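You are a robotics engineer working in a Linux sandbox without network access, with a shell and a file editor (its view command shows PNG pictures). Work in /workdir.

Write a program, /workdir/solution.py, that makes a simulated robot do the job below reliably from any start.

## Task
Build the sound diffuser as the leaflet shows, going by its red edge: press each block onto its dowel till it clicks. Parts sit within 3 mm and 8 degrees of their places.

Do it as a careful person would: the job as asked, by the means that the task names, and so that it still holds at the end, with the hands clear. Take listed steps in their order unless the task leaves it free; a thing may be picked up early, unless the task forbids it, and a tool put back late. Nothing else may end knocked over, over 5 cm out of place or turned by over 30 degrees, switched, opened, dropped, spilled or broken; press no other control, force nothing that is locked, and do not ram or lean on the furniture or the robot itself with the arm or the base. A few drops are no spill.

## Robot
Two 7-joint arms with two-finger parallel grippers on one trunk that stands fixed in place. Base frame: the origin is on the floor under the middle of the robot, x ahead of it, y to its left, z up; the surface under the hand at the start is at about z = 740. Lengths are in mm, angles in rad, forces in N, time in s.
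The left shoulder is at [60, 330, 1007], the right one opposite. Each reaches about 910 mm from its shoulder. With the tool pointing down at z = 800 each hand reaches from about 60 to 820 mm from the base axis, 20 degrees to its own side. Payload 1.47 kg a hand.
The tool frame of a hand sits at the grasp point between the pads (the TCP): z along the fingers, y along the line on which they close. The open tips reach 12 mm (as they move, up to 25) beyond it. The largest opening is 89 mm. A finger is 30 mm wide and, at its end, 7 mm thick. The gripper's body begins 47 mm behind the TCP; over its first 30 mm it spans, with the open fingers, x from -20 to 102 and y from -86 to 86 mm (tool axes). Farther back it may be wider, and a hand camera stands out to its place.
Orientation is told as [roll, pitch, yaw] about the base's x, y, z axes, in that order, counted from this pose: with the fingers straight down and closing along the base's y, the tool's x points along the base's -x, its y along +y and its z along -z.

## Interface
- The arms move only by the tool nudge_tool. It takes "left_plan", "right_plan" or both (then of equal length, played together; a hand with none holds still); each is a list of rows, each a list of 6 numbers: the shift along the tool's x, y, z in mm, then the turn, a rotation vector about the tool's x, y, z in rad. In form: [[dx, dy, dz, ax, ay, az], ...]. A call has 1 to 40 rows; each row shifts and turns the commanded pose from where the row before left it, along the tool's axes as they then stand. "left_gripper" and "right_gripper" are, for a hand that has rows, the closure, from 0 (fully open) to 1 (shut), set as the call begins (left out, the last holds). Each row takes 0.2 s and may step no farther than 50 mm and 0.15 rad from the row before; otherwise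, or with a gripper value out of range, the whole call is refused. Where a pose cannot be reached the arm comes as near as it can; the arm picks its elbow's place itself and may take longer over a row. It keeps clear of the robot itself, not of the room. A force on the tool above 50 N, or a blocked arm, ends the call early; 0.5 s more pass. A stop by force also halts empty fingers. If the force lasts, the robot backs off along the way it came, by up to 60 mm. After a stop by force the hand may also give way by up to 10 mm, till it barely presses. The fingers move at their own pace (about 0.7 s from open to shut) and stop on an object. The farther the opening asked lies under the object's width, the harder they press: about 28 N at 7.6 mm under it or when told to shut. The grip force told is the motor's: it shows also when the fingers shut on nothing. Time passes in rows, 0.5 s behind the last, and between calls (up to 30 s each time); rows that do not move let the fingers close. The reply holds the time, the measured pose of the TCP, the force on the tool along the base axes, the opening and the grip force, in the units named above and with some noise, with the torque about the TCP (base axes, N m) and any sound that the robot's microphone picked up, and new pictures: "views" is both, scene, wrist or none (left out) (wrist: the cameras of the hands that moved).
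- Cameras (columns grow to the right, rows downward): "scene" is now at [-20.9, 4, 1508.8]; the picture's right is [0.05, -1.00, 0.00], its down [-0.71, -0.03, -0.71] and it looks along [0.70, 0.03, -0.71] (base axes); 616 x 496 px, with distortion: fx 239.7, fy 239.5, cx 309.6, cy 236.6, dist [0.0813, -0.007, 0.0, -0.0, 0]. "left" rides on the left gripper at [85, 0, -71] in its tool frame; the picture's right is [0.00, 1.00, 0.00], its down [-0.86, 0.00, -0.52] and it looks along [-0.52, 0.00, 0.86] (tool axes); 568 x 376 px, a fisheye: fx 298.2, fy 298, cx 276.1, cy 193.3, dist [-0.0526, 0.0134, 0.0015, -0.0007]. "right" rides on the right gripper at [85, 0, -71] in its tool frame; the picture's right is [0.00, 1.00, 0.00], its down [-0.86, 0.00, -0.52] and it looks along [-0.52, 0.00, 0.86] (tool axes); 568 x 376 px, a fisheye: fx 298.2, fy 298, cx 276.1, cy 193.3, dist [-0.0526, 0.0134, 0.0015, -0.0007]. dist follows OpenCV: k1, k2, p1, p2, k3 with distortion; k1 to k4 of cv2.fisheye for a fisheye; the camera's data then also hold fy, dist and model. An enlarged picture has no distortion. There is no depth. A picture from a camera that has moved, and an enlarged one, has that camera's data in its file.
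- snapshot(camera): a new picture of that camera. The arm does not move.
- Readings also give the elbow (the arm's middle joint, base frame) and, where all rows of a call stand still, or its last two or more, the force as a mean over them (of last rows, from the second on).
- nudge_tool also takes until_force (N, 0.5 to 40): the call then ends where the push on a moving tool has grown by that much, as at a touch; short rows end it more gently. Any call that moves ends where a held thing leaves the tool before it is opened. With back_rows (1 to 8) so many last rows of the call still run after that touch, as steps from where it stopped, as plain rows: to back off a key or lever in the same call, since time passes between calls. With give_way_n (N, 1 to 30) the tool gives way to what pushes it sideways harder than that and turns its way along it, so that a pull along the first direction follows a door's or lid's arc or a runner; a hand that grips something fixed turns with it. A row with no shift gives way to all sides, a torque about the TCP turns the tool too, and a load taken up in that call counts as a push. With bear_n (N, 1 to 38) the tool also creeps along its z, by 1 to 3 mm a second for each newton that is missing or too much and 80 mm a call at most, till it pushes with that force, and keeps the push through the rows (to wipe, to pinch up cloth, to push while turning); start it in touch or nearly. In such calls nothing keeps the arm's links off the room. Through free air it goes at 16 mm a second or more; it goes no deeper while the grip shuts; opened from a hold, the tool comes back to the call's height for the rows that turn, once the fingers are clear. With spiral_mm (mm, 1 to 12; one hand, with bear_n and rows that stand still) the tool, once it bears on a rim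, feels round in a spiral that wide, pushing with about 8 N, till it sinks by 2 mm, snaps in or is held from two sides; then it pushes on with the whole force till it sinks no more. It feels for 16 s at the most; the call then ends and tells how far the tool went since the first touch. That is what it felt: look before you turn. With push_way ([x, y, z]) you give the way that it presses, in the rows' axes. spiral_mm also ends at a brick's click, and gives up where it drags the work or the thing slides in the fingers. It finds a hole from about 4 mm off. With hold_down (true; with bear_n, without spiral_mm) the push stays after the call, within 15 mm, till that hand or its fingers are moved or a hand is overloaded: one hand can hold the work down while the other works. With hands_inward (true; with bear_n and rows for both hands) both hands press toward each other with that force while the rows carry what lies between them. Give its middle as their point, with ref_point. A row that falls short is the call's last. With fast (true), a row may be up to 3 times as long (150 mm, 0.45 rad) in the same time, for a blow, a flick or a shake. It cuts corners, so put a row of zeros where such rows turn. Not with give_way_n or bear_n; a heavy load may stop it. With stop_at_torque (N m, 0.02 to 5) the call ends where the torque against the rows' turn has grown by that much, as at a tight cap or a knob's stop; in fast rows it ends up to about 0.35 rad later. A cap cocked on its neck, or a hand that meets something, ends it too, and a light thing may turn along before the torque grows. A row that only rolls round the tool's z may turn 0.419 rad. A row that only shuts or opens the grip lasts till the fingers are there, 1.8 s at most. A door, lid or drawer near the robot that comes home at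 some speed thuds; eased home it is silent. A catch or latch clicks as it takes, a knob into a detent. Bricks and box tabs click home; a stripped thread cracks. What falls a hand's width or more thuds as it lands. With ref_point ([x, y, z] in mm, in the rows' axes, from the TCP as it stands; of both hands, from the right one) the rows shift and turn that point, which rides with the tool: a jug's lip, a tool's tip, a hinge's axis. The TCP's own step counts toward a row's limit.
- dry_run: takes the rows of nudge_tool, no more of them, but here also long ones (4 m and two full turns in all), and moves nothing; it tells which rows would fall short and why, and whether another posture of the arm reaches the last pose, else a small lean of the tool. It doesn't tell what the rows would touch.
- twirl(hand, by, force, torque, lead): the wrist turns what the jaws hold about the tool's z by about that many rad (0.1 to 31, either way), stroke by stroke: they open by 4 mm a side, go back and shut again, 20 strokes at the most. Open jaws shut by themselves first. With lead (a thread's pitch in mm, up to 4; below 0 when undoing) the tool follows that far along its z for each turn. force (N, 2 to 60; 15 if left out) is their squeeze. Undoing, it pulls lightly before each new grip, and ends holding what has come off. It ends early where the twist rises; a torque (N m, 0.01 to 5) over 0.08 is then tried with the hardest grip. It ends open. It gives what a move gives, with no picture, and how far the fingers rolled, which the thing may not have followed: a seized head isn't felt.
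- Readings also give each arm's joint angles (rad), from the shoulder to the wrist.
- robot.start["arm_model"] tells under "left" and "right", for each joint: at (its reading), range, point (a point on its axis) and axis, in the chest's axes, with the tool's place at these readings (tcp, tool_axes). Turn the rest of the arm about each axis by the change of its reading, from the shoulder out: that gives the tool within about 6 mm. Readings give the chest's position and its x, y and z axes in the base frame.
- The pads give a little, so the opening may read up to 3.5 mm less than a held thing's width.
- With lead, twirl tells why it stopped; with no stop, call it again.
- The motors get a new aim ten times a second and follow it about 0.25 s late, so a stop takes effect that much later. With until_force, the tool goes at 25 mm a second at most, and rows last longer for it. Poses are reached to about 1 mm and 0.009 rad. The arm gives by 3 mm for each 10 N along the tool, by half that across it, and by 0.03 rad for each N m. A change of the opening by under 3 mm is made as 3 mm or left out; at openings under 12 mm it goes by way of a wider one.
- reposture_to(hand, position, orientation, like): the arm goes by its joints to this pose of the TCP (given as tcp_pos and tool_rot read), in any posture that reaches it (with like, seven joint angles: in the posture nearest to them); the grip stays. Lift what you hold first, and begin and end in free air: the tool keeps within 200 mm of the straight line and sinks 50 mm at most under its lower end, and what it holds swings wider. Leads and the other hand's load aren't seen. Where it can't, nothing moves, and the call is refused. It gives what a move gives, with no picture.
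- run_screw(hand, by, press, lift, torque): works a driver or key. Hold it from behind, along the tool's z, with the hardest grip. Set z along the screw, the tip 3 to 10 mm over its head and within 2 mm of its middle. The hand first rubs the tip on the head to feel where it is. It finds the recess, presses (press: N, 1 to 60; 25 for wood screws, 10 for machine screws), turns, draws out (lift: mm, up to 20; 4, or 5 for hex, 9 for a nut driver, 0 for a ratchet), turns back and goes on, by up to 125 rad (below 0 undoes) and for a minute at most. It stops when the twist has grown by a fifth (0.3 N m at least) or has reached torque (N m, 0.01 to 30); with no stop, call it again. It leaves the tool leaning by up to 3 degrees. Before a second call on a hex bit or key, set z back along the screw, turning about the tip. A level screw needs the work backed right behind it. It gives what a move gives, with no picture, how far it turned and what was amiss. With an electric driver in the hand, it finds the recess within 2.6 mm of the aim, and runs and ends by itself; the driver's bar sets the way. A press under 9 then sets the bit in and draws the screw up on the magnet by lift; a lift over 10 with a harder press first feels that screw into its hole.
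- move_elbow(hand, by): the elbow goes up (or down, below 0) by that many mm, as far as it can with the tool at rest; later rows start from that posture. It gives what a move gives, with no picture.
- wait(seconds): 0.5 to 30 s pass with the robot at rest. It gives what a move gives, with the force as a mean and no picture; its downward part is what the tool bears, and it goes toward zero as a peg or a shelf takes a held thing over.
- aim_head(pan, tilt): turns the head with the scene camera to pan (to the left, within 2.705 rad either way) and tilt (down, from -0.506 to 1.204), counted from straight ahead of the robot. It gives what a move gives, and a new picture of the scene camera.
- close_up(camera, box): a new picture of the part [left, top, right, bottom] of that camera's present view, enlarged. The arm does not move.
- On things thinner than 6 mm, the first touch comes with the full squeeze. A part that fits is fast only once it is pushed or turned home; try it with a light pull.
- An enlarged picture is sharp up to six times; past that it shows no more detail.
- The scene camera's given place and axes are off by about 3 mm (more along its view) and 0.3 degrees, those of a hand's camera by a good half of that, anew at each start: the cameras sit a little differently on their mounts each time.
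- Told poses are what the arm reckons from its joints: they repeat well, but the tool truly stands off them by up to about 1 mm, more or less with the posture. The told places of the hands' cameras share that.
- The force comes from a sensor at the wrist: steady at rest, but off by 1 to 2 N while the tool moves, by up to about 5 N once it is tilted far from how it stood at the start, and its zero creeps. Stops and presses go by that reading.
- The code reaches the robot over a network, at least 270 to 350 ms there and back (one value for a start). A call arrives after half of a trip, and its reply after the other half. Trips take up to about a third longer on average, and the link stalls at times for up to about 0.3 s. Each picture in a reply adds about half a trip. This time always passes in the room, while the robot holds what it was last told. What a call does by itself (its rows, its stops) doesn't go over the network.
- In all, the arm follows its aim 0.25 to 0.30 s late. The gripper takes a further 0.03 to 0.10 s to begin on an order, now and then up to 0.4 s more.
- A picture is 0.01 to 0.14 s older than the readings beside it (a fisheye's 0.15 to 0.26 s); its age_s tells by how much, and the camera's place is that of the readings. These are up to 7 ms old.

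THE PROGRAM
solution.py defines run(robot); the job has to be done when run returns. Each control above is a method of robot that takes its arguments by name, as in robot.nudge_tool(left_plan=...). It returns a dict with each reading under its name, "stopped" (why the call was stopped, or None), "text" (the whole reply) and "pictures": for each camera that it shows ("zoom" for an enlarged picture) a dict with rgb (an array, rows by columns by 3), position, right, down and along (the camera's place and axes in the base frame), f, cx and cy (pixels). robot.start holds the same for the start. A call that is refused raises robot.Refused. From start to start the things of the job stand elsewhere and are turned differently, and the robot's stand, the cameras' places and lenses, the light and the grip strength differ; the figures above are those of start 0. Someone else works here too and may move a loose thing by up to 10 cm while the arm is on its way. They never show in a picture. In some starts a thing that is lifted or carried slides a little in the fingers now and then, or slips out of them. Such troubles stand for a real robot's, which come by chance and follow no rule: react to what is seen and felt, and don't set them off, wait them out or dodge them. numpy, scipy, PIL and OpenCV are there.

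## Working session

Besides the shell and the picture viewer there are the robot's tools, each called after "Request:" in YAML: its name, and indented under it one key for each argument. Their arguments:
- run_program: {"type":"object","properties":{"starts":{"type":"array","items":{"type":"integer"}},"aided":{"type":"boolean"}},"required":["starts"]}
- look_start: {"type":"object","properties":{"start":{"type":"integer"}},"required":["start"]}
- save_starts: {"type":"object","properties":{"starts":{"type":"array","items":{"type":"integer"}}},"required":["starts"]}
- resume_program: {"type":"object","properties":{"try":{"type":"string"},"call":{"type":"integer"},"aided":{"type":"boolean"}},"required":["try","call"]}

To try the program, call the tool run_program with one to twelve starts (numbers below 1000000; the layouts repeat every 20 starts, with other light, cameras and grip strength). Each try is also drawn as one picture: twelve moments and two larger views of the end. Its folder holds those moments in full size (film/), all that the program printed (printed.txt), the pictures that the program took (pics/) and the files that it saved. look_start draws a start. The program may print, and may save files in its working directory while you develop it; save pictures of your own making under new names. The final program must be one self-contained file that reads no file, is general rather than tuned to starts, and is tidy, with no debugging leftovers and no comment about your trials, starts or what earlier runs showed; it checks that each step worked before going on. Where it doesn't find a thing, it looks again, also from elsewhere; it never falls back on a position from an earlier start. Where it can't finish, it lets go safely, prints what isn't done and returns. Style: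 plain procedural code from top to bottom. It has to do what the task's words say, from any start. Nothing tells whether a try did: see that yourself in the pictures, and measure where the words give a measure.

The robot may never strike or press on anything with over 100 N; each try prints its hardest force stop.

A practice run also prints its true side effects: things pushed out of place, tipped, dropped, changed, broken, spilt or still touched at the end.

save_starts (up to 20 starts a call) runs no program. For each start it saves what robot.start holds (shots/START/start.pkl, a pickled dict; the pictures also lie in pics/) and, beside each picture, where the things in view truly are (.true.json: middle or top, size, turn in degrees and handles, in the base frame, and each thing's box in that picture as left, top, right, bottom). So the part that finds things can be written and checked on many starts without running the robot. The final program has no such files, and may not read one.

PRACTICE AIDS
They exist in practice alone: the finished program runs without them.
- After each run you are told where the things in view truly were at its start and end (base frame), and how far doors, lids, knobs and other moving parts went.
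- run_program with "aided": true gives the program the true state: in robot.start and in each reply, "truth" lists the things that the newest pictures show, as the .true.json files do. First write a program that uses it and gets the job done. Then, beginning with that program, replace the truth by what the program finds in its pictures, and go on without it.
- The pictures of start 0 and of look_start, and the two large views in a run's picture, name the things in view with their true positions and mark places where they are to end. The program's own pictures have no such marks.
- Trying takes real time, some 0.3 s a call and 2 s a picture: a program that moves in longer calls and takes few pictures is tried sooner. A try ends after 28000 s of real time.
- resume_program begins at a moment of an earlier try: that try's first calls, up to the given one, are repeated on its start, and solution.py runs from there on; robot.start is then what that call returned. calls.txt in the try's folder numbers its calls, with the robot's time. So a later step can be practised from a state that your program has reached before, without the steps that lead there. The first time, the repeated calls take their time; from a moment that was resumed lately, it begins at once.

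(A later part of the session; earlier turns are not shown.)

```bash
cd /workdir/dev; cat parts/c_find.py parts/d_plan.py
```

```text
# ---------------------------------------------------------------- finding things

def ground(xs, ys, z):
    x, y = np.meshgrid(xs, ys, indexing="ij")
    return np.stack([x, y, np.full(x.shape, float(z))], -1)


def patches(mask, bridge=1):
    """The patches of a mask as arrays of (column, row), the largest first; gaps narrower than bridge don't part them."""
    numbers = cv2.connectedComponents(cv2.dilate(mask.astype(np.uint8), np.ones((bridge, bridge), np.uint8)))[1] * mask
    sizes = np.bincount(numbers.ravel())[1:]
    return [np.argwhere(numbers == n + 1)[:, ::-1] for n in np.argsort(-sizes)[:8]]


def long_box(spots):
    """The middle, direction, length and width of the smallest rectangle round these spots."""
    middle, size, angle = cv2.minAreaRect(spots.astype(np.float32))
    return np.array(middle), np.radians(angle + 90 * (size[0] < size[1])), max(size), min(size)


def seen_on_level(pics, colour, z):
    """A map of the level z in steps of 2 mm: where most pictures show this colour, and each step's place."""
    places = ground(np.arange(250, 950, 2.0), np.arange(-650, 650, 2.0), z)
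    seen = np.array([colours_at(pic, project(pic, places)) for pic in pics])
    mask = (seen == colour).sum(0) * 2 >= np.maximum((seen != UNSEEN).sum(0), 1)
    return cv2.medianBlur(mask.astype(np.uint8), 3), places


def find_board(pics):
    """The box of the work board, by its mat."""
    mask, places = seen_on_level(pics, MAT, BOARD)
    share = cv2.blur(mask.astype(np.float32), (int(BOARD_HALF[1]) - 9, int(BOARD_HALF[0]) - 9))
    if share.max() < 0.3:
        return None
    return places[share > share.max() - 0.002].mean(0) - BOARD_HALF[2] * UP, EYE, BOARD_HALF


def find_panel(pics, parts=PANEL_PARTS):
    """The panel's pose, by its red stripe and then by its edges."""
    best = (None, None, 0.4)
    mask, places = seen_on_level(pics, RED, PANEL_TOP)
    for patch in patches(mask > 0, 30):
        middle, angle, length, width = long_box(places[patch[:, 1], patch[:, 0], :2])
        if 150 < length < 230 and width < 35:
            for R in turn(UP, [angle, angle + np.pi]):
                p = np.r_[middle, PANEL_TOP] - R @ PANEL_PARTS[1][0]
                best = max(best, fit(pics, parts, p, R, [], [10, 10, 0, 0, 0, 0.1], (12, 7, 4, 2)), key=lambda f: f[2])
    return None if best[0] is None else best[:2]


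def inside_board(p):
    """How far a place lies within the board's edge."""
    middle, _, half = world["board"]
    return (half - np.abs(p - middle))[..., :2].min(-1)


def resting(kind, place, floor, yaw, lying):
    """The pose of a block that stands or lies at this place; lying, its own z points along the yaw."""
    R = turn(UP, yaw) @ (turn(EYE[1], np.pi / 2) if lying else EYE)
    return np.r_[place, floor + (WIDTH if lying else LENGTHS[kind]) / 2], R


def guesses(pics, kinds):
    """Rough poses of blocks, from where all the pictures agree on a block's colour."""
    step, levels = 3.0, np.arange(BOARD + 4, BOARD + 105, 10.0)
    middle, _, half = world["board"]
    xs, ys = np.arange(250, middle[0] + half[0] + 80, step), middle[1] + np.arange(-half[1] - 120, half[1] + 120, step)
    seen = np.array([[colours_at(pic, project(pic, ground(xs, ys, z))) for z in levels] for pic in pics], np.uint8)
    views, against = np.maximum((seen != UNSEEN).sum(0), 2), ((seen >= WOOD) & (seen != UNSEEN)).sum(0)
    u, v = np.meshgrid(*[np.arange(-20, 21) * step] * 2, indexing="ij")
    found = []
    for kind, lying in itertools.product(kinds, (False, True)):
        length, height = (LENGTHS[kind], WIDTH) if lying else (WIDTH, LENGTHS[kind])
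        votes = (((seen == kind).sum(0) - 1.5 * against) / views)[levels < BOARD + height - 2].mean(0).astype(np.float32)
        yaws, scores = np.arange(0, np.pi if lying else np.pi / 2, np.pi / 18), []
        for yaw in yaws:
            a, b = np.abs(u * np.cos(yaw) + v * np.sin(yaw)) - length / 2, np.abs(v * np.cos(yaw) - u * np.sin(yaw)) - WIDTH / 2
            body, ring = np.clip(0.5 - np.maximum(a, b) / step, 0, 1), np.abs(np.maximum(a, b) - 7) < 4
            scores.append(cv2.filter2D(votes, -1, body / body.sum()) - 0.3 * cv2.filter2D(np.maximum(votes, 0), -1, ring / ring.sum()))
        best, turned = np.max(scores, 0), np.argmax(scores, 0)
        for _ in range(COUNTS[kind] + 4):
            i, j = np.unravel_index(best.argmax(), best.shape)
            if best[i, j] < 0.05:
                break
            within = inside_board(np.array([xs[i], ys[j], 0]))
            for floor in [BOARD] * int(within > -20) + [TABLE] * int(within < 0):
                found.append((kind, *resting(kind, [xs[i], ys[j]], floor, yaws[turned[i, j]], lying)))
            cv2.circle(best, (int(j), int(i)), int(26 / step), -1.0, -1)
    return found


def cover(pics, box, kind, taken):
    """The shares of a box's silhouettes that show its colour (where not yet taken) and that show the ground."""
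    counts = np.zeros(UNSEEN + 2)
    for pic, done in zip(pics, taken):
        mask = silhouette(pic, box)
        pixel = (np.linalg.norm(pic["position"] - box[0]) / pic["f"]) ** 2
        counts += pixel * np.bincount(np.where(done[mask], UNSEEN + 1, pic["colours"][mask]), minlength=UNSEEN + 2)
    whole = counts.sum() - counts[UNSEEN] + 500
    bare = counts[WOOD:UNSEEN].sum() - 0.7 * counts[WOOD] * (kind == CREAM)  # shaded cream looks like wood
    return counts[kind] / whole, bare / whole, whole


def count_blocks(pics, fixed):
    """All loose blocks that the pictures show; fixed are the blocks that are known to be in place."""
    found = list(fixed)
    wanted = lambda kind: COUNTS[kind] - sum(b["kind"] == kind for b in found)
    taken = [np.zeros(pic["colours"].shape, bool) for pic in pics]
    tried = []
    for kind, p, R in guesses(pics, [k for k in range(4) if wanted(k)]):
        p, R, share = fit(pics, block_parts(kind), p, R, [box_of(b) for b in fixed], [8, 8, 0, 0, 0, 0.2], (8, 5, 3))
        tried.append((dict(kind=kind, p=p, R=R, known=False, cell=None), share))
    fresh = found[:]
    while True:
        for block in fresh:
            tried = [t for t in tried if wanted(t[0]["kind"]) and gaps([box_of(t[0])], [box_of(block)]) > -6]
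            for pic, done in zip(pics, taken):
                done |= silhouette(pic, box_of(block))
        merits = [0.0]
        for block, share in tried:
            own, bare, whole = cover(pics, box_of(block), block["kind"], taken)
            unusual = block["kind"] == CREAM and block["R"][2, 2] < 0.5
            merits.append((own - 2 * bare - 0.15 * unusual) * whole * (0.5 + share) * (own > 0.3 and bare < 0.25 and share > 0.2))
        if max(merits) <= 0:
            break
        fresh = [tried[int(np.argmax(merits)) - 1][0]]
        found += fresh
    for block in found[len(fixed):]:
        others = [box_of(b) for b in found if b is not block]
        block["p"], block["R"], share = fit(pics, block_parts(block["kind"]), block["p"], block["R"], others, [5, 5, 0, 0, 0, 0.15], (4, 2.5, 2))
        block["share"] = share  # dbg
    return found


def read_figure(pic):
    """The kinds of block in the leaflet's figure from above, by rows from the red edge and columns from the left."""
    row, column, dv, du = np.meshgrid(range(3), range(5), *[np.linspace(-0.33, 0.33, 5)] * 2, indexing="ij")
    high, best = row + dv + 1.0, (0.85, None)
    for patch in patches(pic["colours"] == RED, 3):
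        middle, angle, length, width = long_box(patch)
        if length < 40 or length < 7 * width:
            continue
        along = np.array([np.cos(angle), np.sin(angle)]) * np.sign(np.cos(angle)) * length * PITCH / 201
        for squash, skew, taper in itertools.product(np.arange(0.6, 1.2, 0.03), np.arange(-0.4, 0.41, 0.04), (0, 0.015, 0.03)):
            across = (column + du - 2) * (1 + taper * high) + skew * high
            spots = middle + np.multiply.outer(across, along) + np.multiply.outer(squash * high, along[::-1] * [1, -1])
            seen = colours_at(pic, spots).reshape(15, 25)
            light = shades(sample(pic["smooth"], spots.reshape(15, 25, 2)))[2]
            grey = (seen != ORANGE) & (seen != TEAL) & (seen != RED)
            if grey.any():
                seen = np.where(grey, np.where(light > np.percentile(light[grey], [15, 85]).mean(), CREAM, BLACK), seen)
            votes = (seen[:, :, None] == np.arange(4)).mean(1)
            if votes.max(1).mean() > best[0] and np.bincount(votes.argmax(1), minlength=4).tolist() == COUNTS:
                best = (votes.max(1).mean(), votes.argmax(1).reshape(3, 5))
    return best[1]


def find_leaflet(pic):
    """The leaflet's white sheet behind the board: its frame in the picture and a box round it, or None."""
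    middle, _, half = world["board"]
    behind = (middle + [half[0] + 200, 0, 110], EYE, np.array([170, 600, 120]))
    warm, _, bright = shades(pic["smooth"])
    white = (pic["colours"] == CREAM) & silhouette(pic, behind) & (warm - casts["scene"] < 0.42) & (bright > 4.6)
    found = patches(cv2.medianBlur(white.astype(np.uint8), 3) > 0, 5)
    if not found or np.ptp(found[0], axis=0).min() < 0.12 * pic["f"]:
        return None
    places = ground(np.arange(750, 1200, 4.0), np.arange(-600, 700, 4.0), TABLE).reshape(-1, 3)
    spots = project(pic, places)
    corners = [found[0][np.argmax(found[0] @ [side, 1.0])] for side in (-0.6, 0.6)]
    left, right = (places[np.argmin(np.linalg.norm(spots - corner, axis=1))] for corner in corners)
    R = turn(UP, np.arctan2(right[0] - left[0], left[1] - right[1])) @ turn(EYE[1], 0.12)
    box = ((left + right) / 2 + R @ [45, 0, 120], R, np.array([50, np.linalg.norm(left - right) / 2 + 15, 125]))
    return np.r_[found[0].min(0), found[0].max(0)], box


def hole_depth(pic, block, end, others):
    """How much darker the middle of an end face is than the rest of it; None where the picture can't tell."""
    p, R, half = box_of(block)
    middle = p + end * half[2] * R[:, 2]
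    u, v = np.meshgrid(*[np.arange(-14, 14.1, 0.5)] * 2)
    points = middle + u[..., None] * R[:, 0] + v[..., None] * R[:, 1]
    spots, radius = project(pic, points), np.hypot(u, v)
    free = (colours_at(pic, spots) != UNSEEN) & ~screened(pic["position"], points.reshape(-1, 3), others).reshape(u.shape)
    if unit(pic["position"] - middle) @ R[:, 2] * end < 0.4 or not free[radius < 7].all():
        return None
    light = np.log(sample(pic["smooth"], spots).max(-1) + 6)
    ring = free & (radius > 7) & (radius < 13)
    plane = np.linalg.lstsq(np.c_[u[ring], v[ring], ring[ring]], light[ring], rcond=None)[0]
    dark = cv2.GaussianBlur(plane[0] * u + plane[1] * v + plane[2] - light, (0, 0), 3)
    cv2.imwrite("hole_%04d_%d_%03d.png" % (now.get("time", 0), block["kind"], 100 * max(dark[radius < 4].max(), 0)), sample(pic["rgb"], spots)[:, :, ::-1])  # dbg
    return dark[radius < 4].max()


# ---------------------------------------------------------------- planning

def forward(hand, q):
    """The tool's poses at these rows of joint angles, and each joint's point and axis."""
    arm = arms[hand]
    R, shift, points, axes = np.tile(EYE, (len(q), 1, 1)), np.zeros((len(q), 3)), [], []
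    for point, axis, angle in zip(arm["point"], arm["axis"], (q - arm["at"]).T):
        points.append(R @ point + shift)
        axes.append(R @ axis)
        R = R @ turn(axis, angle)
        shift = points[-1] - R @ point
    return R @ arm["tcp"] + shift, R @ arm["tool"], np.stack(points, 1), np.stack(axes, 1)


def inverse(hand, p, R, seed=None):
    """Joint angles, with the elbow up, for rows of tool poses, and how strained each posture is (inf: out of reach)."""
    arm, count = arms[hand], len(p)
    wrist = p - 247 * R[:, :, 2] - arm["point"][0]
    if seed is None:
        p, R, wrist = (np.concatenate([x, x]) for x in (p, R, wrist))
        q = np.tile([0, 0.3, 0, 1.5, 0, 1.2, 0], (2 * count, 1))
        q[:, 0], q[count:, 5] = np.arctan2(wrist[:, 1], wrist[:, 0]), -0.7
        rest = forward(hand, q)[1].swapaxes(1, 2) @ R
        q[:, 6] = np.arctan2(rest[:, 1, 0] - rest[:, 0, 1], rest[:, 0, 0] + rest[:, 1, 1])
    else:
        q = np.tile(seed, (count, 1))
    for _ in range(22):
        place, tool, points, axes = forward(hand, q)
        miss = np.c_[(p - place) / 300, turn_vector(R @ tool.swapaxes(1, 2))]
        J = np.concatenate([np.cross(axes, place[:, None] - points) / 300, axes], 2)
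        J[:, 2] = 0
        step = (J @ np.linalg.solve(J.swapaxes(1, 2) @ J + 5e-4 * np.eye(6), miss[..., None]))[..., 0]
        q = q + step * 0.45 / np.maximum(np.abs(step).max(1, keepdims=True), 0.45)
    if seed is None:
        q[:, [4, 6]] = (q[:, [4, 6]] + np.pi) % (2 * np.pi) - np.pi
    slack = np.minimum(q - arm["range"][:, 0], arm["range"][:, 1] - q).min(1)
    fine = (np.abs(miss).max(1) < 0.002) & (slack > 0.1) & (q[:, 3] > 0.62) & (np.abs(q[:, 5]) > 0.3)
    fine &= (np.hypot(wrist[:, 0], wrist[:, 1]) > 230) & (wrist[:, 0] > 130)
    strain = 3 * np.maximum(0.95 - q[:, 3], 0) + 2 * np.maximum(0.4 - slack, 0) + 0.1 * np.abs(q[:, 4:]).sum(1) + 0.5 * (q[:, 5] < 0.5)
    strain = np.where(fine, strain, np.inf).reshape(-1, count)
    return q.reshape(-1, count, 7)[strain.argmin(0), np.arange(count)], strain.min(0)


def reachable(hand, p, R, cost):
    """Those of the tool poses that the arm reaches, the cheapest first, as (cost, number, joint angles)."""
    wrist = p - 247 * R[:, :, 2] - arms[hand]["point"][0]
    along = (wrist * R[:, :, 2]).sum(1)
    near = np.hypot(along, np.sqrt(np.maximum((wrist ** 2).sum(1) - along ** 2, 0)) - 76) < 650
    numbers = np.flatnonzero(near & (R[:, 2, 2] < -0.15))
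    if not len(numbers):
        return []
    q, strain = inverse(hand, p[numbers], R[numbers])
    total = cost[numbers] + strain
    return [(total[i], numbers[i], q[i]) for i in np.argsort(total) if total[i] < np.inf]


def cell_pose(cell):
    """The place of the foot of a cell's dowel, and the panel's turn."""
    p, R = world["panel"]
    return p + R @ [(cell[1] - 2) * PITCH, MIDDLE_ROW + (cell[0] - 1) * PITCH, 0], R


def obstacles(but=None):
    """Boxes round all that stands in the room, and last of them the table, the board and the panel."""
    if not (world["board"] and world["panel"] and world["leaflet"]):
        return [(np.array([650, 0, TABLE]), EYE, np.array([600, 900, 130]))]
    middle, _, half = world["board"]
    boxes = [box_of(b) for b in blocks if b is not but] + [world["leaflet"]]
    boxes.append((middle + [half[0] + 250, 0, 0], EYE, np.array([190, 700, 60])))
    taken = [b["cell"] for b in blocks]
    for cell in itertools.product(range(3), range(5)):
        if cell not in taken:
            p, R = cell_pose(cell)
            boxes.append((p + UP * DOWEL / 2, R, np.array([3, 3, DOWEL / 2])))
    p, R = world["panel"]
    return boxes + [(np.array([650, 0, TABLE - 50]), EYE, np.array([600, 900, 50])), world["board"],
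                    (p + R @ PANEL_PARTS[0][0], R, PANEL_PARTS[0][1])]


def room(these, those):
    """The least gap between two sets of boxes, told up to 40 mm."""
    a, _, ha = map(np.array, zip(*these))
    b, B, hb = map(np.array, zip(*those))
    outside = np.maximum(np.abs((a[:, None, None] - b[None, :, None]) @ B)[:, :, 0] - hb, 0)
    near = np.linalg.norm(outside, axis=2) - np.linalg.norm(ha, axis=1)[:, None] < 40
    if not near.any():
        return 40.0
    return min(gaps([these[i] for i in np.flatnonzero(near.any(1))], [those[i] for i in np.flatnonzero(near.any(0))]).min(), 40.0)


def hand_room(p, R, opening, others):
    boxes = [(c, Q, half + 3 * (i > 5)) for i, (c, Q, half) in enumerate(hand_boxes(opening))]
    return room(placed(boxes, p, R), others)


def station(hand, p, R, q, opening, box, others, least):
    """Checks a tool pose at which the hand takes or leaves the block in box, and its straight way there from above.

    Returns the room that the hand has, the place where that way begins and the joint angles there; or None."""
    space = hand_room(p, R, opening, others + [box])
    if space < least:
        return None
    way = unit(UP - R[:, 1] * R[2, 1])
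    foot = box[0][2] - np.abs(box[1][2]) @ box[2]
    column = (box[0] + 200 * UP, EYE, np.abs(box[1]) @ box[2] + 220 * UP)
    tops = [c[2] + np.abs(Q[2]) @ half for (c, Q, half), gap in zip(others, gaps([column], others)[0]) if gap < 25]
    rise = max(60, (max(tops, default=0) + 14 - foot) / way[2])
    above, strain = inverse(hand, p + np.outer([rise / 2, rise], way), np.array([R, R]), q)
    if strain.max() == np.inf:
        return None
    space = min(space, *[hand_room(p + h * way, R, opening, others + [box]) for h in np.linspace(0, rise, 6)[1:]])
    return (space, p + rise * way, above[1]) if space >= least else None


def grasps(kind):
    """Tool poses in a block's own frame, each with its cost and by how much its fingers lean off the block's sides."""
    end, found = LENGTHS[kind] / 2 - 10, []
    for side, tilt, lean in itertools.product(range(4), np.radians(range(-180, 180, 10)), np.radians([0, -12, 12, -24, 24])):
        R = turn(UP, side * np.pi / 2) @ DOWN @ turn(EYE[1], tilt) @ turn(EYE[0], lean)
        spots = [end * np.sign(np.cos(tilt))] if abs(np.cos(tilt)) > 0.7 else np.linspace(4 - end, end - 4, 1 + 2 * min(kind, 2))
        for spot, depth in itertools.product(spots, (10, 5, 1) if lean == 0 else (4, -1)):
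            found.append((spot * UP + R[:, 2] * (depth - tip_of(WIDTH)), R, 0.12 * (10 - depth) + 25 * abs(lean), lean))
    return [np.array(x) for x in zip(*found)]


def free_cells(kind):
    taken = [b["cell"] for b in blocks]
    return [cell for cell in np.ndindex(3, 5) if world["figure"][cell] == kind and cell not in taken]


def goals(block, aim):
    """Poses that a block may be taken to, with their costs and cells: aim is "dowel", "stand" or "lay".

    The dowels that are hardest to reach are the cheapest, so that they are done while there is room round them."""
    kind, found = block["kind"], []
    if aim == "dowel":
        for cell, side in itertools.product(free_cells(kind), range(4)):
            p, R = cell_pose(cell)
            far = min(np.linalg.norm(p - arm["point"][0]) for arm in arms.values())
            found.append((p + UP * LENGTHS[kind] / 2, R @ turn(UP, side * np.pi / 2), max(720 - far, 0) / 60, cell))
        return found
    front = world["board"][0][0] - BOARD_HALF[0]
    others = [box for box in obstacles(block)[:-3]] + obstacles()[-1:]
    for x, y in itertools.product((front - 110, front - 170), (0, -110, 110, -220, 220)):
        spot = (np.array([x, y, TABLE + 50]), EYE, np.array([30, 30, 50]))
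        if room([spot], others) >= 40 and np.hypot(*(block["p"] - spot[0])[:2]) > 40 * (upright(block) or aim == "lay"):
            for yaw, side in itertools.product(np.arange(12) * np.pi / 6, range(4 if aim == "lay" else 1)):
                p, R = resting(kind, [x, y], TABLE, yaw, aim == "lay")
                askew = (aim == "lay") * (1 - (R[0, 2] if block["known"] else abs(R[0, 2])))
                found.append((p, R @ turn(UP, side * np.pi / 2), abs(y) / 200 + (front - x - 110) / 200 + 2 * askew, None))
    return found


def plan_place(hand, block, grip, targets):
    """The best of the goals for a block that sits in the hand with the pose grip, or None."""
    if not targets:
        return None
    P, Q, cost, cells = zip(*targets)
    R = np.array(Q) @ grip[1].T
    p = np.array(P) - R @ grip[0]
    cost = np.array(cost) + np.where(np.abs(R[:, 2, 1]) < 0.2, np.arccos(np.clip(-R[:, 2, 2], -1, 1)) ** 2 * (6 if cells[0] else 1), np.inf)
    others = obstacles(block)
    for total, i, q in reachable(hand, p, R, cost)[:8]:
        box = (P[i], Q[i], half_of(block["kind"]) - [4, 4, 0])
        found = station(hand, p[i], R[i], q, WIDTH + 12, box, others, 1.0 if arms[hand]["grip"] else 3.0)
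        if found:
            return dict(cost=total, p=P[i], R=Q[i], cell=cells[i], above=found[1], tool=R[i], q=found[2])
    return None


def plan_move(block, aim, hands):
    """The best way to take the block and bring it to one of the aim's goals, or None."""
    targets = goals(block, aim)
    if not targets:
        return None
    gp, gR, cost, lean = grasps(block["kind"])
    p, R = block["p"] + gp @ block["R"].T, block["R"] @ gR
    square = gR @ turn(EYE[0], -lean)
    upright = {"dowel": square[:, 2, 2] < -0.8, "stand": square[:, 2, 2] < -0.15, "lay": np.abs(square[:, 2, 2]) < 0.8}[aim]
    end_tilt = np.zeros(len(p)) if aim == "lay" else np.arccos(np.clip(-square[:, 2, 2], -1, 1))
    cost = cost + np.arccos(np.clip(-R[:, 2, 2], -1, 1)) ** 2 + end_tilt ** 2 * (6 if aim == "dowel" else 1)
    cost = cost + (np.abs(gp[:, 2] + 14 * gR[:, 2, 2]) / 60 if aim == "lay" else -gp[:, 2] / 100)
    level = (np.abs((block["R"] @ square)[:, 2, 1]) < 0.5) & (R[:, 2, 2] < -0.3)
    numbers = np.flatnonzero(upright & level)
    options = [(c + 0.5 * arms[hand]["parked"], numbers[i], q, hand) for hand in hands
               for c, i, q in reachable(hand, p[numbers], R[numbers], cost[numbers])]
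    others, best, placings = obstacles(block), None, {}
    for base, i, q, hand in sorted(options, key=lambda option: option[0]):
        if best and base > best["cost"] - 0.3 or len(placings) > 60:
            break
        for opening in np.array([56, 48]) + 36 * abs(lean[i]):
            found = station(hand, p[i], R[i], q, opening, box_of(block), others, 2.5)
            if found:
                break
        else:
            continue
        grip = (-square[i].T @ (gp[i] + (tip_of(WIDTH) - 6) * (gR[i, :, 2] - square[i, :, 2])), square[i].T)
        key = (hand, *np.round(grip[0] / 2), *np.round(grip[1][:, 2], 1))
        if key not in placings:
            placings[key] = plan_place(hand, block, grip, targets)
        place = placings[key]
        if place:
            total = base + place["cost"] - end_tilt[i] ** 2 * (6 if aim == "dowel" else 1) + 0.3 * max(7 - found[0], 0)
            if not best or total < best["cost"]:
                best = dict(cost=total, block=block, aim=aim, hand=hand, grasp=(gp[i], gR[i]), grip=grip,
                            opening=opening, above=found[1], tool=R[i], q=found[2])
                best["info"] = "tilt %.0f lean %.0f end %.0f room %.1f open %.0f" % (np.degrees(np.arccos(-R[i, 2, 2].clip(-1, 1))), np.degrees(lean[i]), np.degrees(end_tilt[i]), found[0], opening), place["cell"], np.round(q, 1).tolist()  # dbg
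    return best


def plan_view(hands, target, sights, costs, hidden_by):
    """A hand, tool pose and joint angles that put its camera on one of the sights (offsets from the target), or None."""
    poses = []
    for sight, cost in zip(sights, costs):
        if not screened(target + sight, target + np.vstack([8 * EYE, -8 * EYE]), hidden_by).any():
            for yaw, off in itertools.product(np.arange(12) * np.pi / 6, (0.1, 0.35, 0.55)):
                R, ray = turn(UP, yaw) @ DOWN, np.array([-np.sin(off), 0, np.cos(off)])
                R = Rotation.align_vectors([-unit(sight)], [R @ ray])[0].as_matrix() @ R
                poses.append((target + sight - R @ CAMERA, R, cost + np.arccos(-R[2, 2].clip(-1, 1)) ** 2 + abs(off - 0.35)))
    if not poses:
        return None
    p, R, cost = map(np.array, zip(*poses))
    options = [(c + 0.5 * arms[hand]["parked"], i, q, hand) for hand in hands for c, i, q in reachable(hand, p, R, cost)]
    others = obstacles()
    for total, i, q, hand in sorted(options, key=lambda option: option[0]):
        if hand_room(p[i], R[i], arms[hand]["opening"], others) > 15:
            return dict(cost=total, hand=hand, above=p[i], tool=R[i], q=q)
    return None
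```

```bash
cd /workdir/dev; cat parts/e_move.py parts/f_look.py
```

```text
# ---------------------------------------------------------------- moving

def learn_arms(start):
    chest, axes = np.array(start["chest position"]), np.array(start["chest axes"])
    for hand in SIDES:
        model = start["arm_model"][hand]
        arms[hand] = dict(at=np.array(model["at"]), range=np.array(model["range"]), point=chest + model["point"] @ axes,
                          axis=unit(model["axis"] @ axes), tcp=chest + model["tcp"] @ axes,
                          tool=Rotation.from_matrix((model["tool_axes"] @ axes).T).as_matrix(),
                          aim=measured(hand), opening=start[hand + "_gripper_width"], grip=None, parked=False)


def measured(hand):
    return np.array(now[hand + "_tcp_pos"]), Rotation.from_euler("xyz", now[hand + "_tool_rot"]).as_matrix() @ DOWN


def command(control, **arguments):
    """Calls one of the robot's controls and keeps its readings and the sounds of the dowels."""
    reply = control(**arguments)
    now.update(reply)
    sounds.extend(re.findall("snap|pop", str(reply.get("heard"))))
    extra = [l[:150] for l in reply["text"].split("\n") if not l.startswith(("left", "right", "time", "chest", "head", "scene", "zoom", "taken", "stopped"))]  # dbg
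    extra = [l for l in extra if "times; it has" not in l and l != "heard: snap"]  # dbg
    if extra or reply.get("stopped") and "as much as was asked" not in reply["stopped"]: note("     reply:", reply.get("stopped"), extra)  # dbg
    return reply


def glide(robot, hand, poses, step=40.0, **options):
    """Takes the tool straight through these poses. Returns whether a touch ended the move."""
    (p, R), rows, line = arms[hand]["aim"], [], []
    for q, Q in poses:
        twist = turn_vector(R.T @ Q)
        count = int(max(np.linalg.norm(q - p) / step, np.linalg.norm(twist) / 0.14)) + 1
        for _ in range(count):
            rows.append(np.r_[R.T @ (q - p) / count, twist / count].tolist())
            R = R @ turn(twist / count)
        line += [(spot, Q) for spot in np.linspace(p, q, int(np.linalg.norm(q - p) * 4) + 2)]
        p, R = q, Q
    stopped = command(robot.nudge_tool, **{hand + "_plan": rows}, **options)["stopped"]
    place, tool = measured(hand)
    touched = bool(stopped) and "until_force" in options
    arms[hand]["aim"] = min(line, key=lambda pose: np.linalg.norm(pose[0] - place)) if touched else (p, R)
    if stopped and not touched or np.linalg.norm(arms[hand]["aim"][0] - place) > 5:
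        arms[hand]["aim"] = place, tool
        raise Trouble(f"the {hand} hand was stopped: {stopped}")
    check_hold(hand)
    return touched


def rise(robot, hand, by):
    """Takes the tool straight up into free air, where the readings tell again which pose it is commanded to."""
    count = int(by / 25) + 1
    command(robot.nudge_tool, **{hand + "_plan": [[*(measured(hand)[1][2] * by / count), 0, 0, 0]] * count})
    arms[hand]["aim"] = measured(hand)
    check_hold(hand)


def push(robot, hand, force, depth):
    """Pushes slowly straight down till this force is reached, giving way to the sides, and eases off again."""
    p, R = arms[hand]["aim"]
    rows = [[*(-2 * R[2]), 0, 0, 0]] * (depth // 2)
    if not command(robot.nudge_tool, **{hand + "_plan": rows}, until_force=force, give_way_n=2)["stopped"]:
        lag = measured(hand)[0][2] - p[2] + depth
        note("   PUSH RAN OUT", float(lag))  # dbg
        command(robot.nudge_tool, **{hand + "_plan": [[*(lag / 5 * R[2]), 0, 0, 0]] * 5})
    arms[hand]["aim"] = measured(hand)


def feel_round(robot, hand):
    """Bears lightly on the rim that the held block stands on and circles till it sinks."""
    way = -arms[hand]["aim"][1][2]
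    command(robot.nudge_tool, **{hand + "_plan": [[0.0] * 6] * 2}, bear_n=10, spiral_mm=3, push_way=way.tolist())
    arms[hand]["aim"] = measured(hand)


def check_hold(hand):
    if arms[hand]["grip"] and now[hand + "_gripper_width"] < WIDTH - 12:
        raise Trouble("a block slipped out of the fingers")


def set_opening(robot, hand, opening):
    arms[hand]["opening"] = max(opening, WIDTH)
    command(robot.nudge_tool, **{hand + "_plan": [[0.0] * 6], hand + "_gripper": float(np.clip(1 - opening / 88.5, 0, 1))})


def swing(robot, hand, p, R, q, splits=2):
    """Goes to a pose by the joints, in halves if the robot won't go the whole way at once."""
    angles = Rotation.from_matrix(R @ DOWN).as_euler("xyz")
    try:
        reply = command(robot.reposture_to, hand=hand, position=p.tolist(), orientation=angles.tolist(), like=q.tolist())
    except robot.Refused as refusal:
        note("   refused", refusal)  # dbg
        if not splits:
            raise Trouble(f"the {hand} arm can't go there: {refusal}")
        halfway = (q + now[hand + "_joint angles"]) / 2
        place, tool = forward(hand, halfway[None])[:2]
        swing(robot, hand, place[0], tool[0], halfway, splits - 1)
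        return swing(robot, hand, p, R, q, splits - 1)
    if np.abs(q - now[hand + "_joint angles"]).max() > 0.15: note("   posture differs", q, np.array(now[hand + "_joint angles"]))  # dbg
    arms[hand]["aim"] = measured(hand) if reply["stopped"] else (p, R)
    check_hold(hand)
    if reply["stopped"]:
        raise Trouble(f"the {hand} arm was stopped: {reply['stopped']}")


def way_room(hand, postures):
    """The room that the hand and its load have along the way through these postures: at worst, and at its ends."""
    arm = arms[hand]
    q = np.vstack([np.linspace(a, b, int(np.abs(a - b).max() / 0.04) + 2) for a, b in zip(postures, postures[1:])])
    boxes, others = hand_boxes(arm["opening"]), obstacles(arm.get("block"))
    if arm["grip"]:
        boxes.append((*arm["grip"], half_of(arm["block"]["kind"])))
    rooms = [room(placed(boxes, p, R), others) for p, R in zip(*forward(hand, q)[:2])]
    return min(rooms), min(rooms[0], rooms[-1])


def raised(hand, p, R, q, by):
    """A stop above this pose, drawn toward the shoulder where it would be out of reach."""
    inward = unit((arms[hand]["point"][0] - p) * [1, 1, 0])
    places = p + by * UP + np.outer([0, 20, 40, 70, 100, 140], inward)
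    angles, strain = inverse(hand, places, np.array([R] * len(places)), q)
    return [(places[i], R, angles[i]) for i in np.flatnonzero(strain < np.inf)[:1]]


def travel(robot, hand, goal):
    """Parks the other arm and takes this one to the goal, by way of higher stops where things stand between."""
    other = "left" if hand == "right" else "right"
    if not goal.get("parked"):
        park(robot, other)
    here, there = (*measured(hand), np.array(now[hand + "_joint angles"])), (goal["above"], goal["tool"], goal["q"])
    ways = []
    for first, last in ((0, 0), (50, 0), (0, 50), (100, 0), (0, 100), (50, 50), (100, 100), (170, 170)):
        stops = (raised(hand, *here, first) if first else []) + (raised(hand, *there, last) if last else []) + [there]
        least, ends = way_room(hand, [here[2]] + [stop[2] for stop in stops])
        ways.append((least, stops))
        if least > min(18, ends - 2):
            break
    least, stops = max(ways[::-1], key=lambda way: way[0])
    note("   travel", hand, goal["above"], "stops", len(stops), "room", float(least))  # dbg
    arms[hand]["parked"] = False
    for stop in stops:
        swing(robot, hand, *stop)


def park(robot, hand):
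    if not arms[hand]["parked"]:
        p, R = np.array([330, 600 * SIDES[hand], 1050.0]), turn(UP, np.pi + 0.8 * SIDES[hand]) @ DOWN
        travel(robot, hand, dict(above=p, tool=R, q=inverse(hand, p[None], R[None])[0][0], parked=True))
        arms[hand]["parked"] = True


# ---------------------------------------------------------------- looking

def tidy(pic):
    return {key: np.array(value) if isinstance(value, (list, tuple)) else value for key, value in pic.items()}


def picture(robot, hand):
    """A picture of the hand's camera with the fingers blanked out; under "plain" it holds the same with them."""
    pic = classify(tidy(command(robot.snapshot, camera=hand)["pictures"][hand]), hand)
    colours = pic["colours"].copy()
    for p, R, half in placed(hand_boxes(now[hand + "_gripper_width"])[:10], *measured(hand)):
        colours[silhouette(pic, (p, R, half + 1.5))] = UNSEEN
    return dict(pic, colours=colours, plain=pic)


def enlarged(robot, camera, pic, spots):
    """A close-up of the part of a picture that holds these pixel places."""
    size = pic["rgb"].shape[1::-1]
    box = np.r_[np.clip(spots.min(0), 0, np.subtract(size, 24)), np.clip(spots.max(0), 24, size)]
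    reply = command(robot.close_up, camera=camera, box=[int(side) for side in box])
    return classify(tidy(reply["pictures"]["zoom"]), camera)


def scene_pictures(robot, pan=0.0, tilt=0.8):
    """The head camera's whole view, and close-ups of the table's left, right and front."""
    whole = tidy(command(robot.aim_head, pan=pan, tilt=tilt)["pictures"]["scene"])
    regions = [((480, 900), (-90, 520)), ((480, 900), (-580, 30)), ((250, 540), (-450, 450))]
    tiles = [enlarged(robot, "scene", whole, project(whole, ground(xs, ys, BOARD).reshape(-1, 3))) for xs, ys in regions]
    return classify(whole, "scene"), tiles


def view_from_above(robot, hands, place, height):
    sights = [np.array([back, 0, height]) for back in (-20, -70, -120, 30)]
    view = plan_view(hands, np.r_[place, BOARD], sights, [0, 0.3, 0.6, 0.3], [])
    if view is None:
        return []
    travel(robot, view["hand"], view)
    return [picture(robot, view["hand"])]


def find_things(robot):
    """Finds the board, the panel and the leaflet and reads the leaflet, turning the head if need be."""
    for pan, tilt in ((0.0, 0.8), (0.25, 0.7), (-0.25, 0.7), (0.0, 0.55)):
        whole, tiles = scene_pictures(robot, pan, tilt)
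        world["board"] = world["board"] or find_board(tiles)
        world["panel"] = world["panel"] or find_panel(tiles)
        leaflet = world["board"] and find_leaflet(whole)
        if leaflet and world["figure"] is None:
            frame, world["leaflet"] = leaflet[0].reshape(2, 2), leaflet[1]
            world["figure"] = read_figure(enlarged(robot, "scene", whole, frame + [[-8, -4], [8, 8]]))
        if world["panel"] and world["figure"] is not None:
            return
    if world["panel"] and world["leaflet"]:
        p, R, _ = world["leaflet"]
        for hand, side in itertools.product(SIDES, (0, 120, -120)):
            view = plan_view([hand], p + R @ [-40, -120, -60], [R @ [-260, side, 200]], [0], [])
            if view and world["figure"] is None:
                view_from_above(robot, [hand], world["panel"][0][:2], 330)
                travel(robot, hand, view)
                pic = picture(robot, hand)
                world["figure"] = read_figure(enlarged(robot, hand, pic, project(pic, p + R @ [-40, -120, -60]) + [[-130], [130]]))


def panel_parts():
    """The panel's model with the blocks that sit on it."""
    seated = [(b["cell"], b["kind"]) for b in blocks if b["cell"]]
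    return PANEL_PARTS + [(np.array([(column - 2) * PITCH, MIDDLE_ROW + (row - 1) * PITCH, LENGTHS[kind] / 2]), half_of(kind), kind)
                          for (row, column), kind in seated]


def move_panel(p, R):
    world["panel"] = p, R
    for block in blocks:
        if block["cell"]:
            block["p"], block["R"] = cell_pose(block["cell"])[0] + UP * LENGTHS[block["kind"]] / 2, R


def survey(robot, thorough=False):
    """Looks the table over with all three cameras and finds the panel and the loose blocks anew."""
    middle = world["board"][0][:2]
    places = {hand: [middle + [15, side * 110], middle + [15, side * 290]] for hand, side in SIDES.items()}
    views = []
    for hand, side in SIDES.items():
        extra = [middle + [-270, side * 130], middle + [-200, side * 400], middle + [110, side * 200]] if thorough else []
        for place in places[hand] + extra:
            views += view_from_above(robot, [hand], place, 280 if thorough else 340)
        park(robot, hand)
    tiles = scene_pictures(robot)[1]
    parts = panel_parts()
    for start in (world["panel"], find_panel(tiles, parts), find_panel(views, parts)):
        p, R, share = fit(views, parts, *(start or world["panel"]), [], [10, 10, 0, 0, 0, 0.1], (10, 6, 3, 2))
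        if share > 0.4:
            break
    else:
        raise Trouble("the panel is not to be seen")
    shift = p - fit(tiles, parts, p, R, [], [8, 8, 0, 0, 0, 0], (12, 7, 4, 2))[0]
    for tile in tiles:
        tile["position"] = tile["position"] + shift
    world["board"] = find_board(tiles) or world["board"]
    move_panel(p, R)
    blocks[:] = count_blocks(tiles + views, [b for b in blocks if b["cell"]])
    note("survey", p, share, "shift", shift, len(blocks), " ".join("%d:%d,%d,%d" % (b["kind"], *b["p"]) for b in blocks if not b["cell"]))  # dbg


def refresh(pic, block):
    """Corrects the poses of a block and of its neighbours by a picture from close by."""
    for other in sorted(blocks, key=lambda b: b is not block):
        if not other["cell"] and np.linalg.norm(other["p"] - block["p"]) < 130:
            around = [box_of(b) for b in blocks if b is not other]
            p, R, share = fit([pic], block_parts(other["kind"]), other["p"], other["R"], around, [6, 6, 0, 0, 0, 0.15], (9, 5, 3, 2))
            own, bare, whole = cover([pic], (p, R, half_of(other["kind"])), other["kind"], [pic["colours"] == UNSEEN])
            if other is block: note("   refresh", p - other["p"], float(share), float(own), float(bare))  # dbg
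            if share > 0.5 and bare < 0.15 or share > 0.75 and own > 0.25:
                other["p"], other["R"] = p, R
            elif other is block:
                raise Trouble(f"a {NAMES[block['kind']]} block is not where it was")


def check_end(robot, hand, pic, block, end):
    """Learns from one end face where a block's hole is. Returns whether the picture told it."""
    p, R, half = box_of(block)
    corners = p + np.array(list(itertools.product((-24, 24), (-24, 24), [end * half[2]]))) @ R.T
    others = [box_of(b) for b in blocks if b is not block]
    if hole_depth(pic, block, end, others) is None:
        return False
    rough = hole_depth(pic, block, end, others)  # dbg
    depth = hole_depth(enlarged(robot, hand, pic, project(pic, corners)), block, end, others)
    note("   hole", block["kind"], "up" if abs(R[2, 2]) > .7 else "side", rough, depth)  # dbg
    if depth is None or 0.1 < depth < 0.16:
        return False
    if (depth > 0.1) == (end > 0):
        block["R"] = R @ turn(EYE[0], np.pi)
    block["known"] = True
    return True


def look_for_hole(robot, block):
    """Looks at the ends of a lying block till one of them tells where its hole is."""
    block["looked"], views = True, []
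    others = [box_of(b) for b in blocks if b is not block] + obstacles()[-1:]
    for end in (1, -1):
        normal = end * block["R"][:, 2]
        sights = [far * turn(UP, side) @ (np.cos(high) * normal + np.sin(high) * UP)
                  for far, side, high in itertools.product((160, 220), (0, -0.4, 0.4, -0.75, 0.75), (0.6, 0.8, 1.0))]
        sights = [sight for sight in sights if unit(sight) @ normal > 0.48]
        costs = [np.linalg.norm(sight) / 150 - 3 * unit(sight) @ normal for sight in sights]
        view = plan_view(SIDES, block["p"] + normal * (LENGTHS[block["kind"]] / 2 + 9), sights, costs, others)
        views += [(view, end)] if view else []
    for view, end in sorted(views, key=lambda pair: pair[0]["cost"]):
        travel(robot, view["hand"], view)
        pic = picture(robot, view["hand"])
        refresh(pic, block)
        if check_end(robot, view["hand"], pic, block, end):
            return


def check_grip(robot, hand):
    """Measures how the held block sits in the fingers, where it may have slid. Returns the picture."""
    arm, pic = arms[hand], picture(robot, hand)
    check_hold(hand)
    (p, R), (gp, gR), best = measured(hand), arm["grip"], (None, None, 0.0)
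    slips = itertools.product((0, -8, 8, -16, 16), (0, 7, -7, 14, 21, -14), (0, -0.2, 0.2))
    for slide, sink, pitch in sorted(slips, key=lambda slip: np.linalg.norm(np.multiply(slip, [1, 1, 50]))):
        start = p + R @ (gp + [slide, 0, sink]), R @ turn(EYE[1], pitch) @ gR
        q, Q, share = fit([pic["plain"]], block_parts(arm["block"]["kind"]), *start, [], [4, 2, 4, 0.004, 0.1, 0.004], (5, 3, 1.5, 0.8), R)
        best = max(best, (q, Q, share - np.linalg.norm(q - p - R @ gp) / 250), key=lambda found: found[2])
        if best[2] > 0.88:
            break
    if best[2] < 0.45:
        raise Trouble("the block is not seen in the fingers")
    arm["grip"] = R.T @ (best[0] - p), R.T @ best[1]
    note("   grip" if best[2] > 0.8 and np.abs(arm["grip"][0] - gp).max() < 5.5 else "   grip ODD", arm["grip"][0] - gp, turn_vector(arm["grip"][1] @ gR.T)[1:2], float(best[2]), now[hand + "_gripper_width"], now[hand + "_grip_force"])  # dbg
    return pic
```

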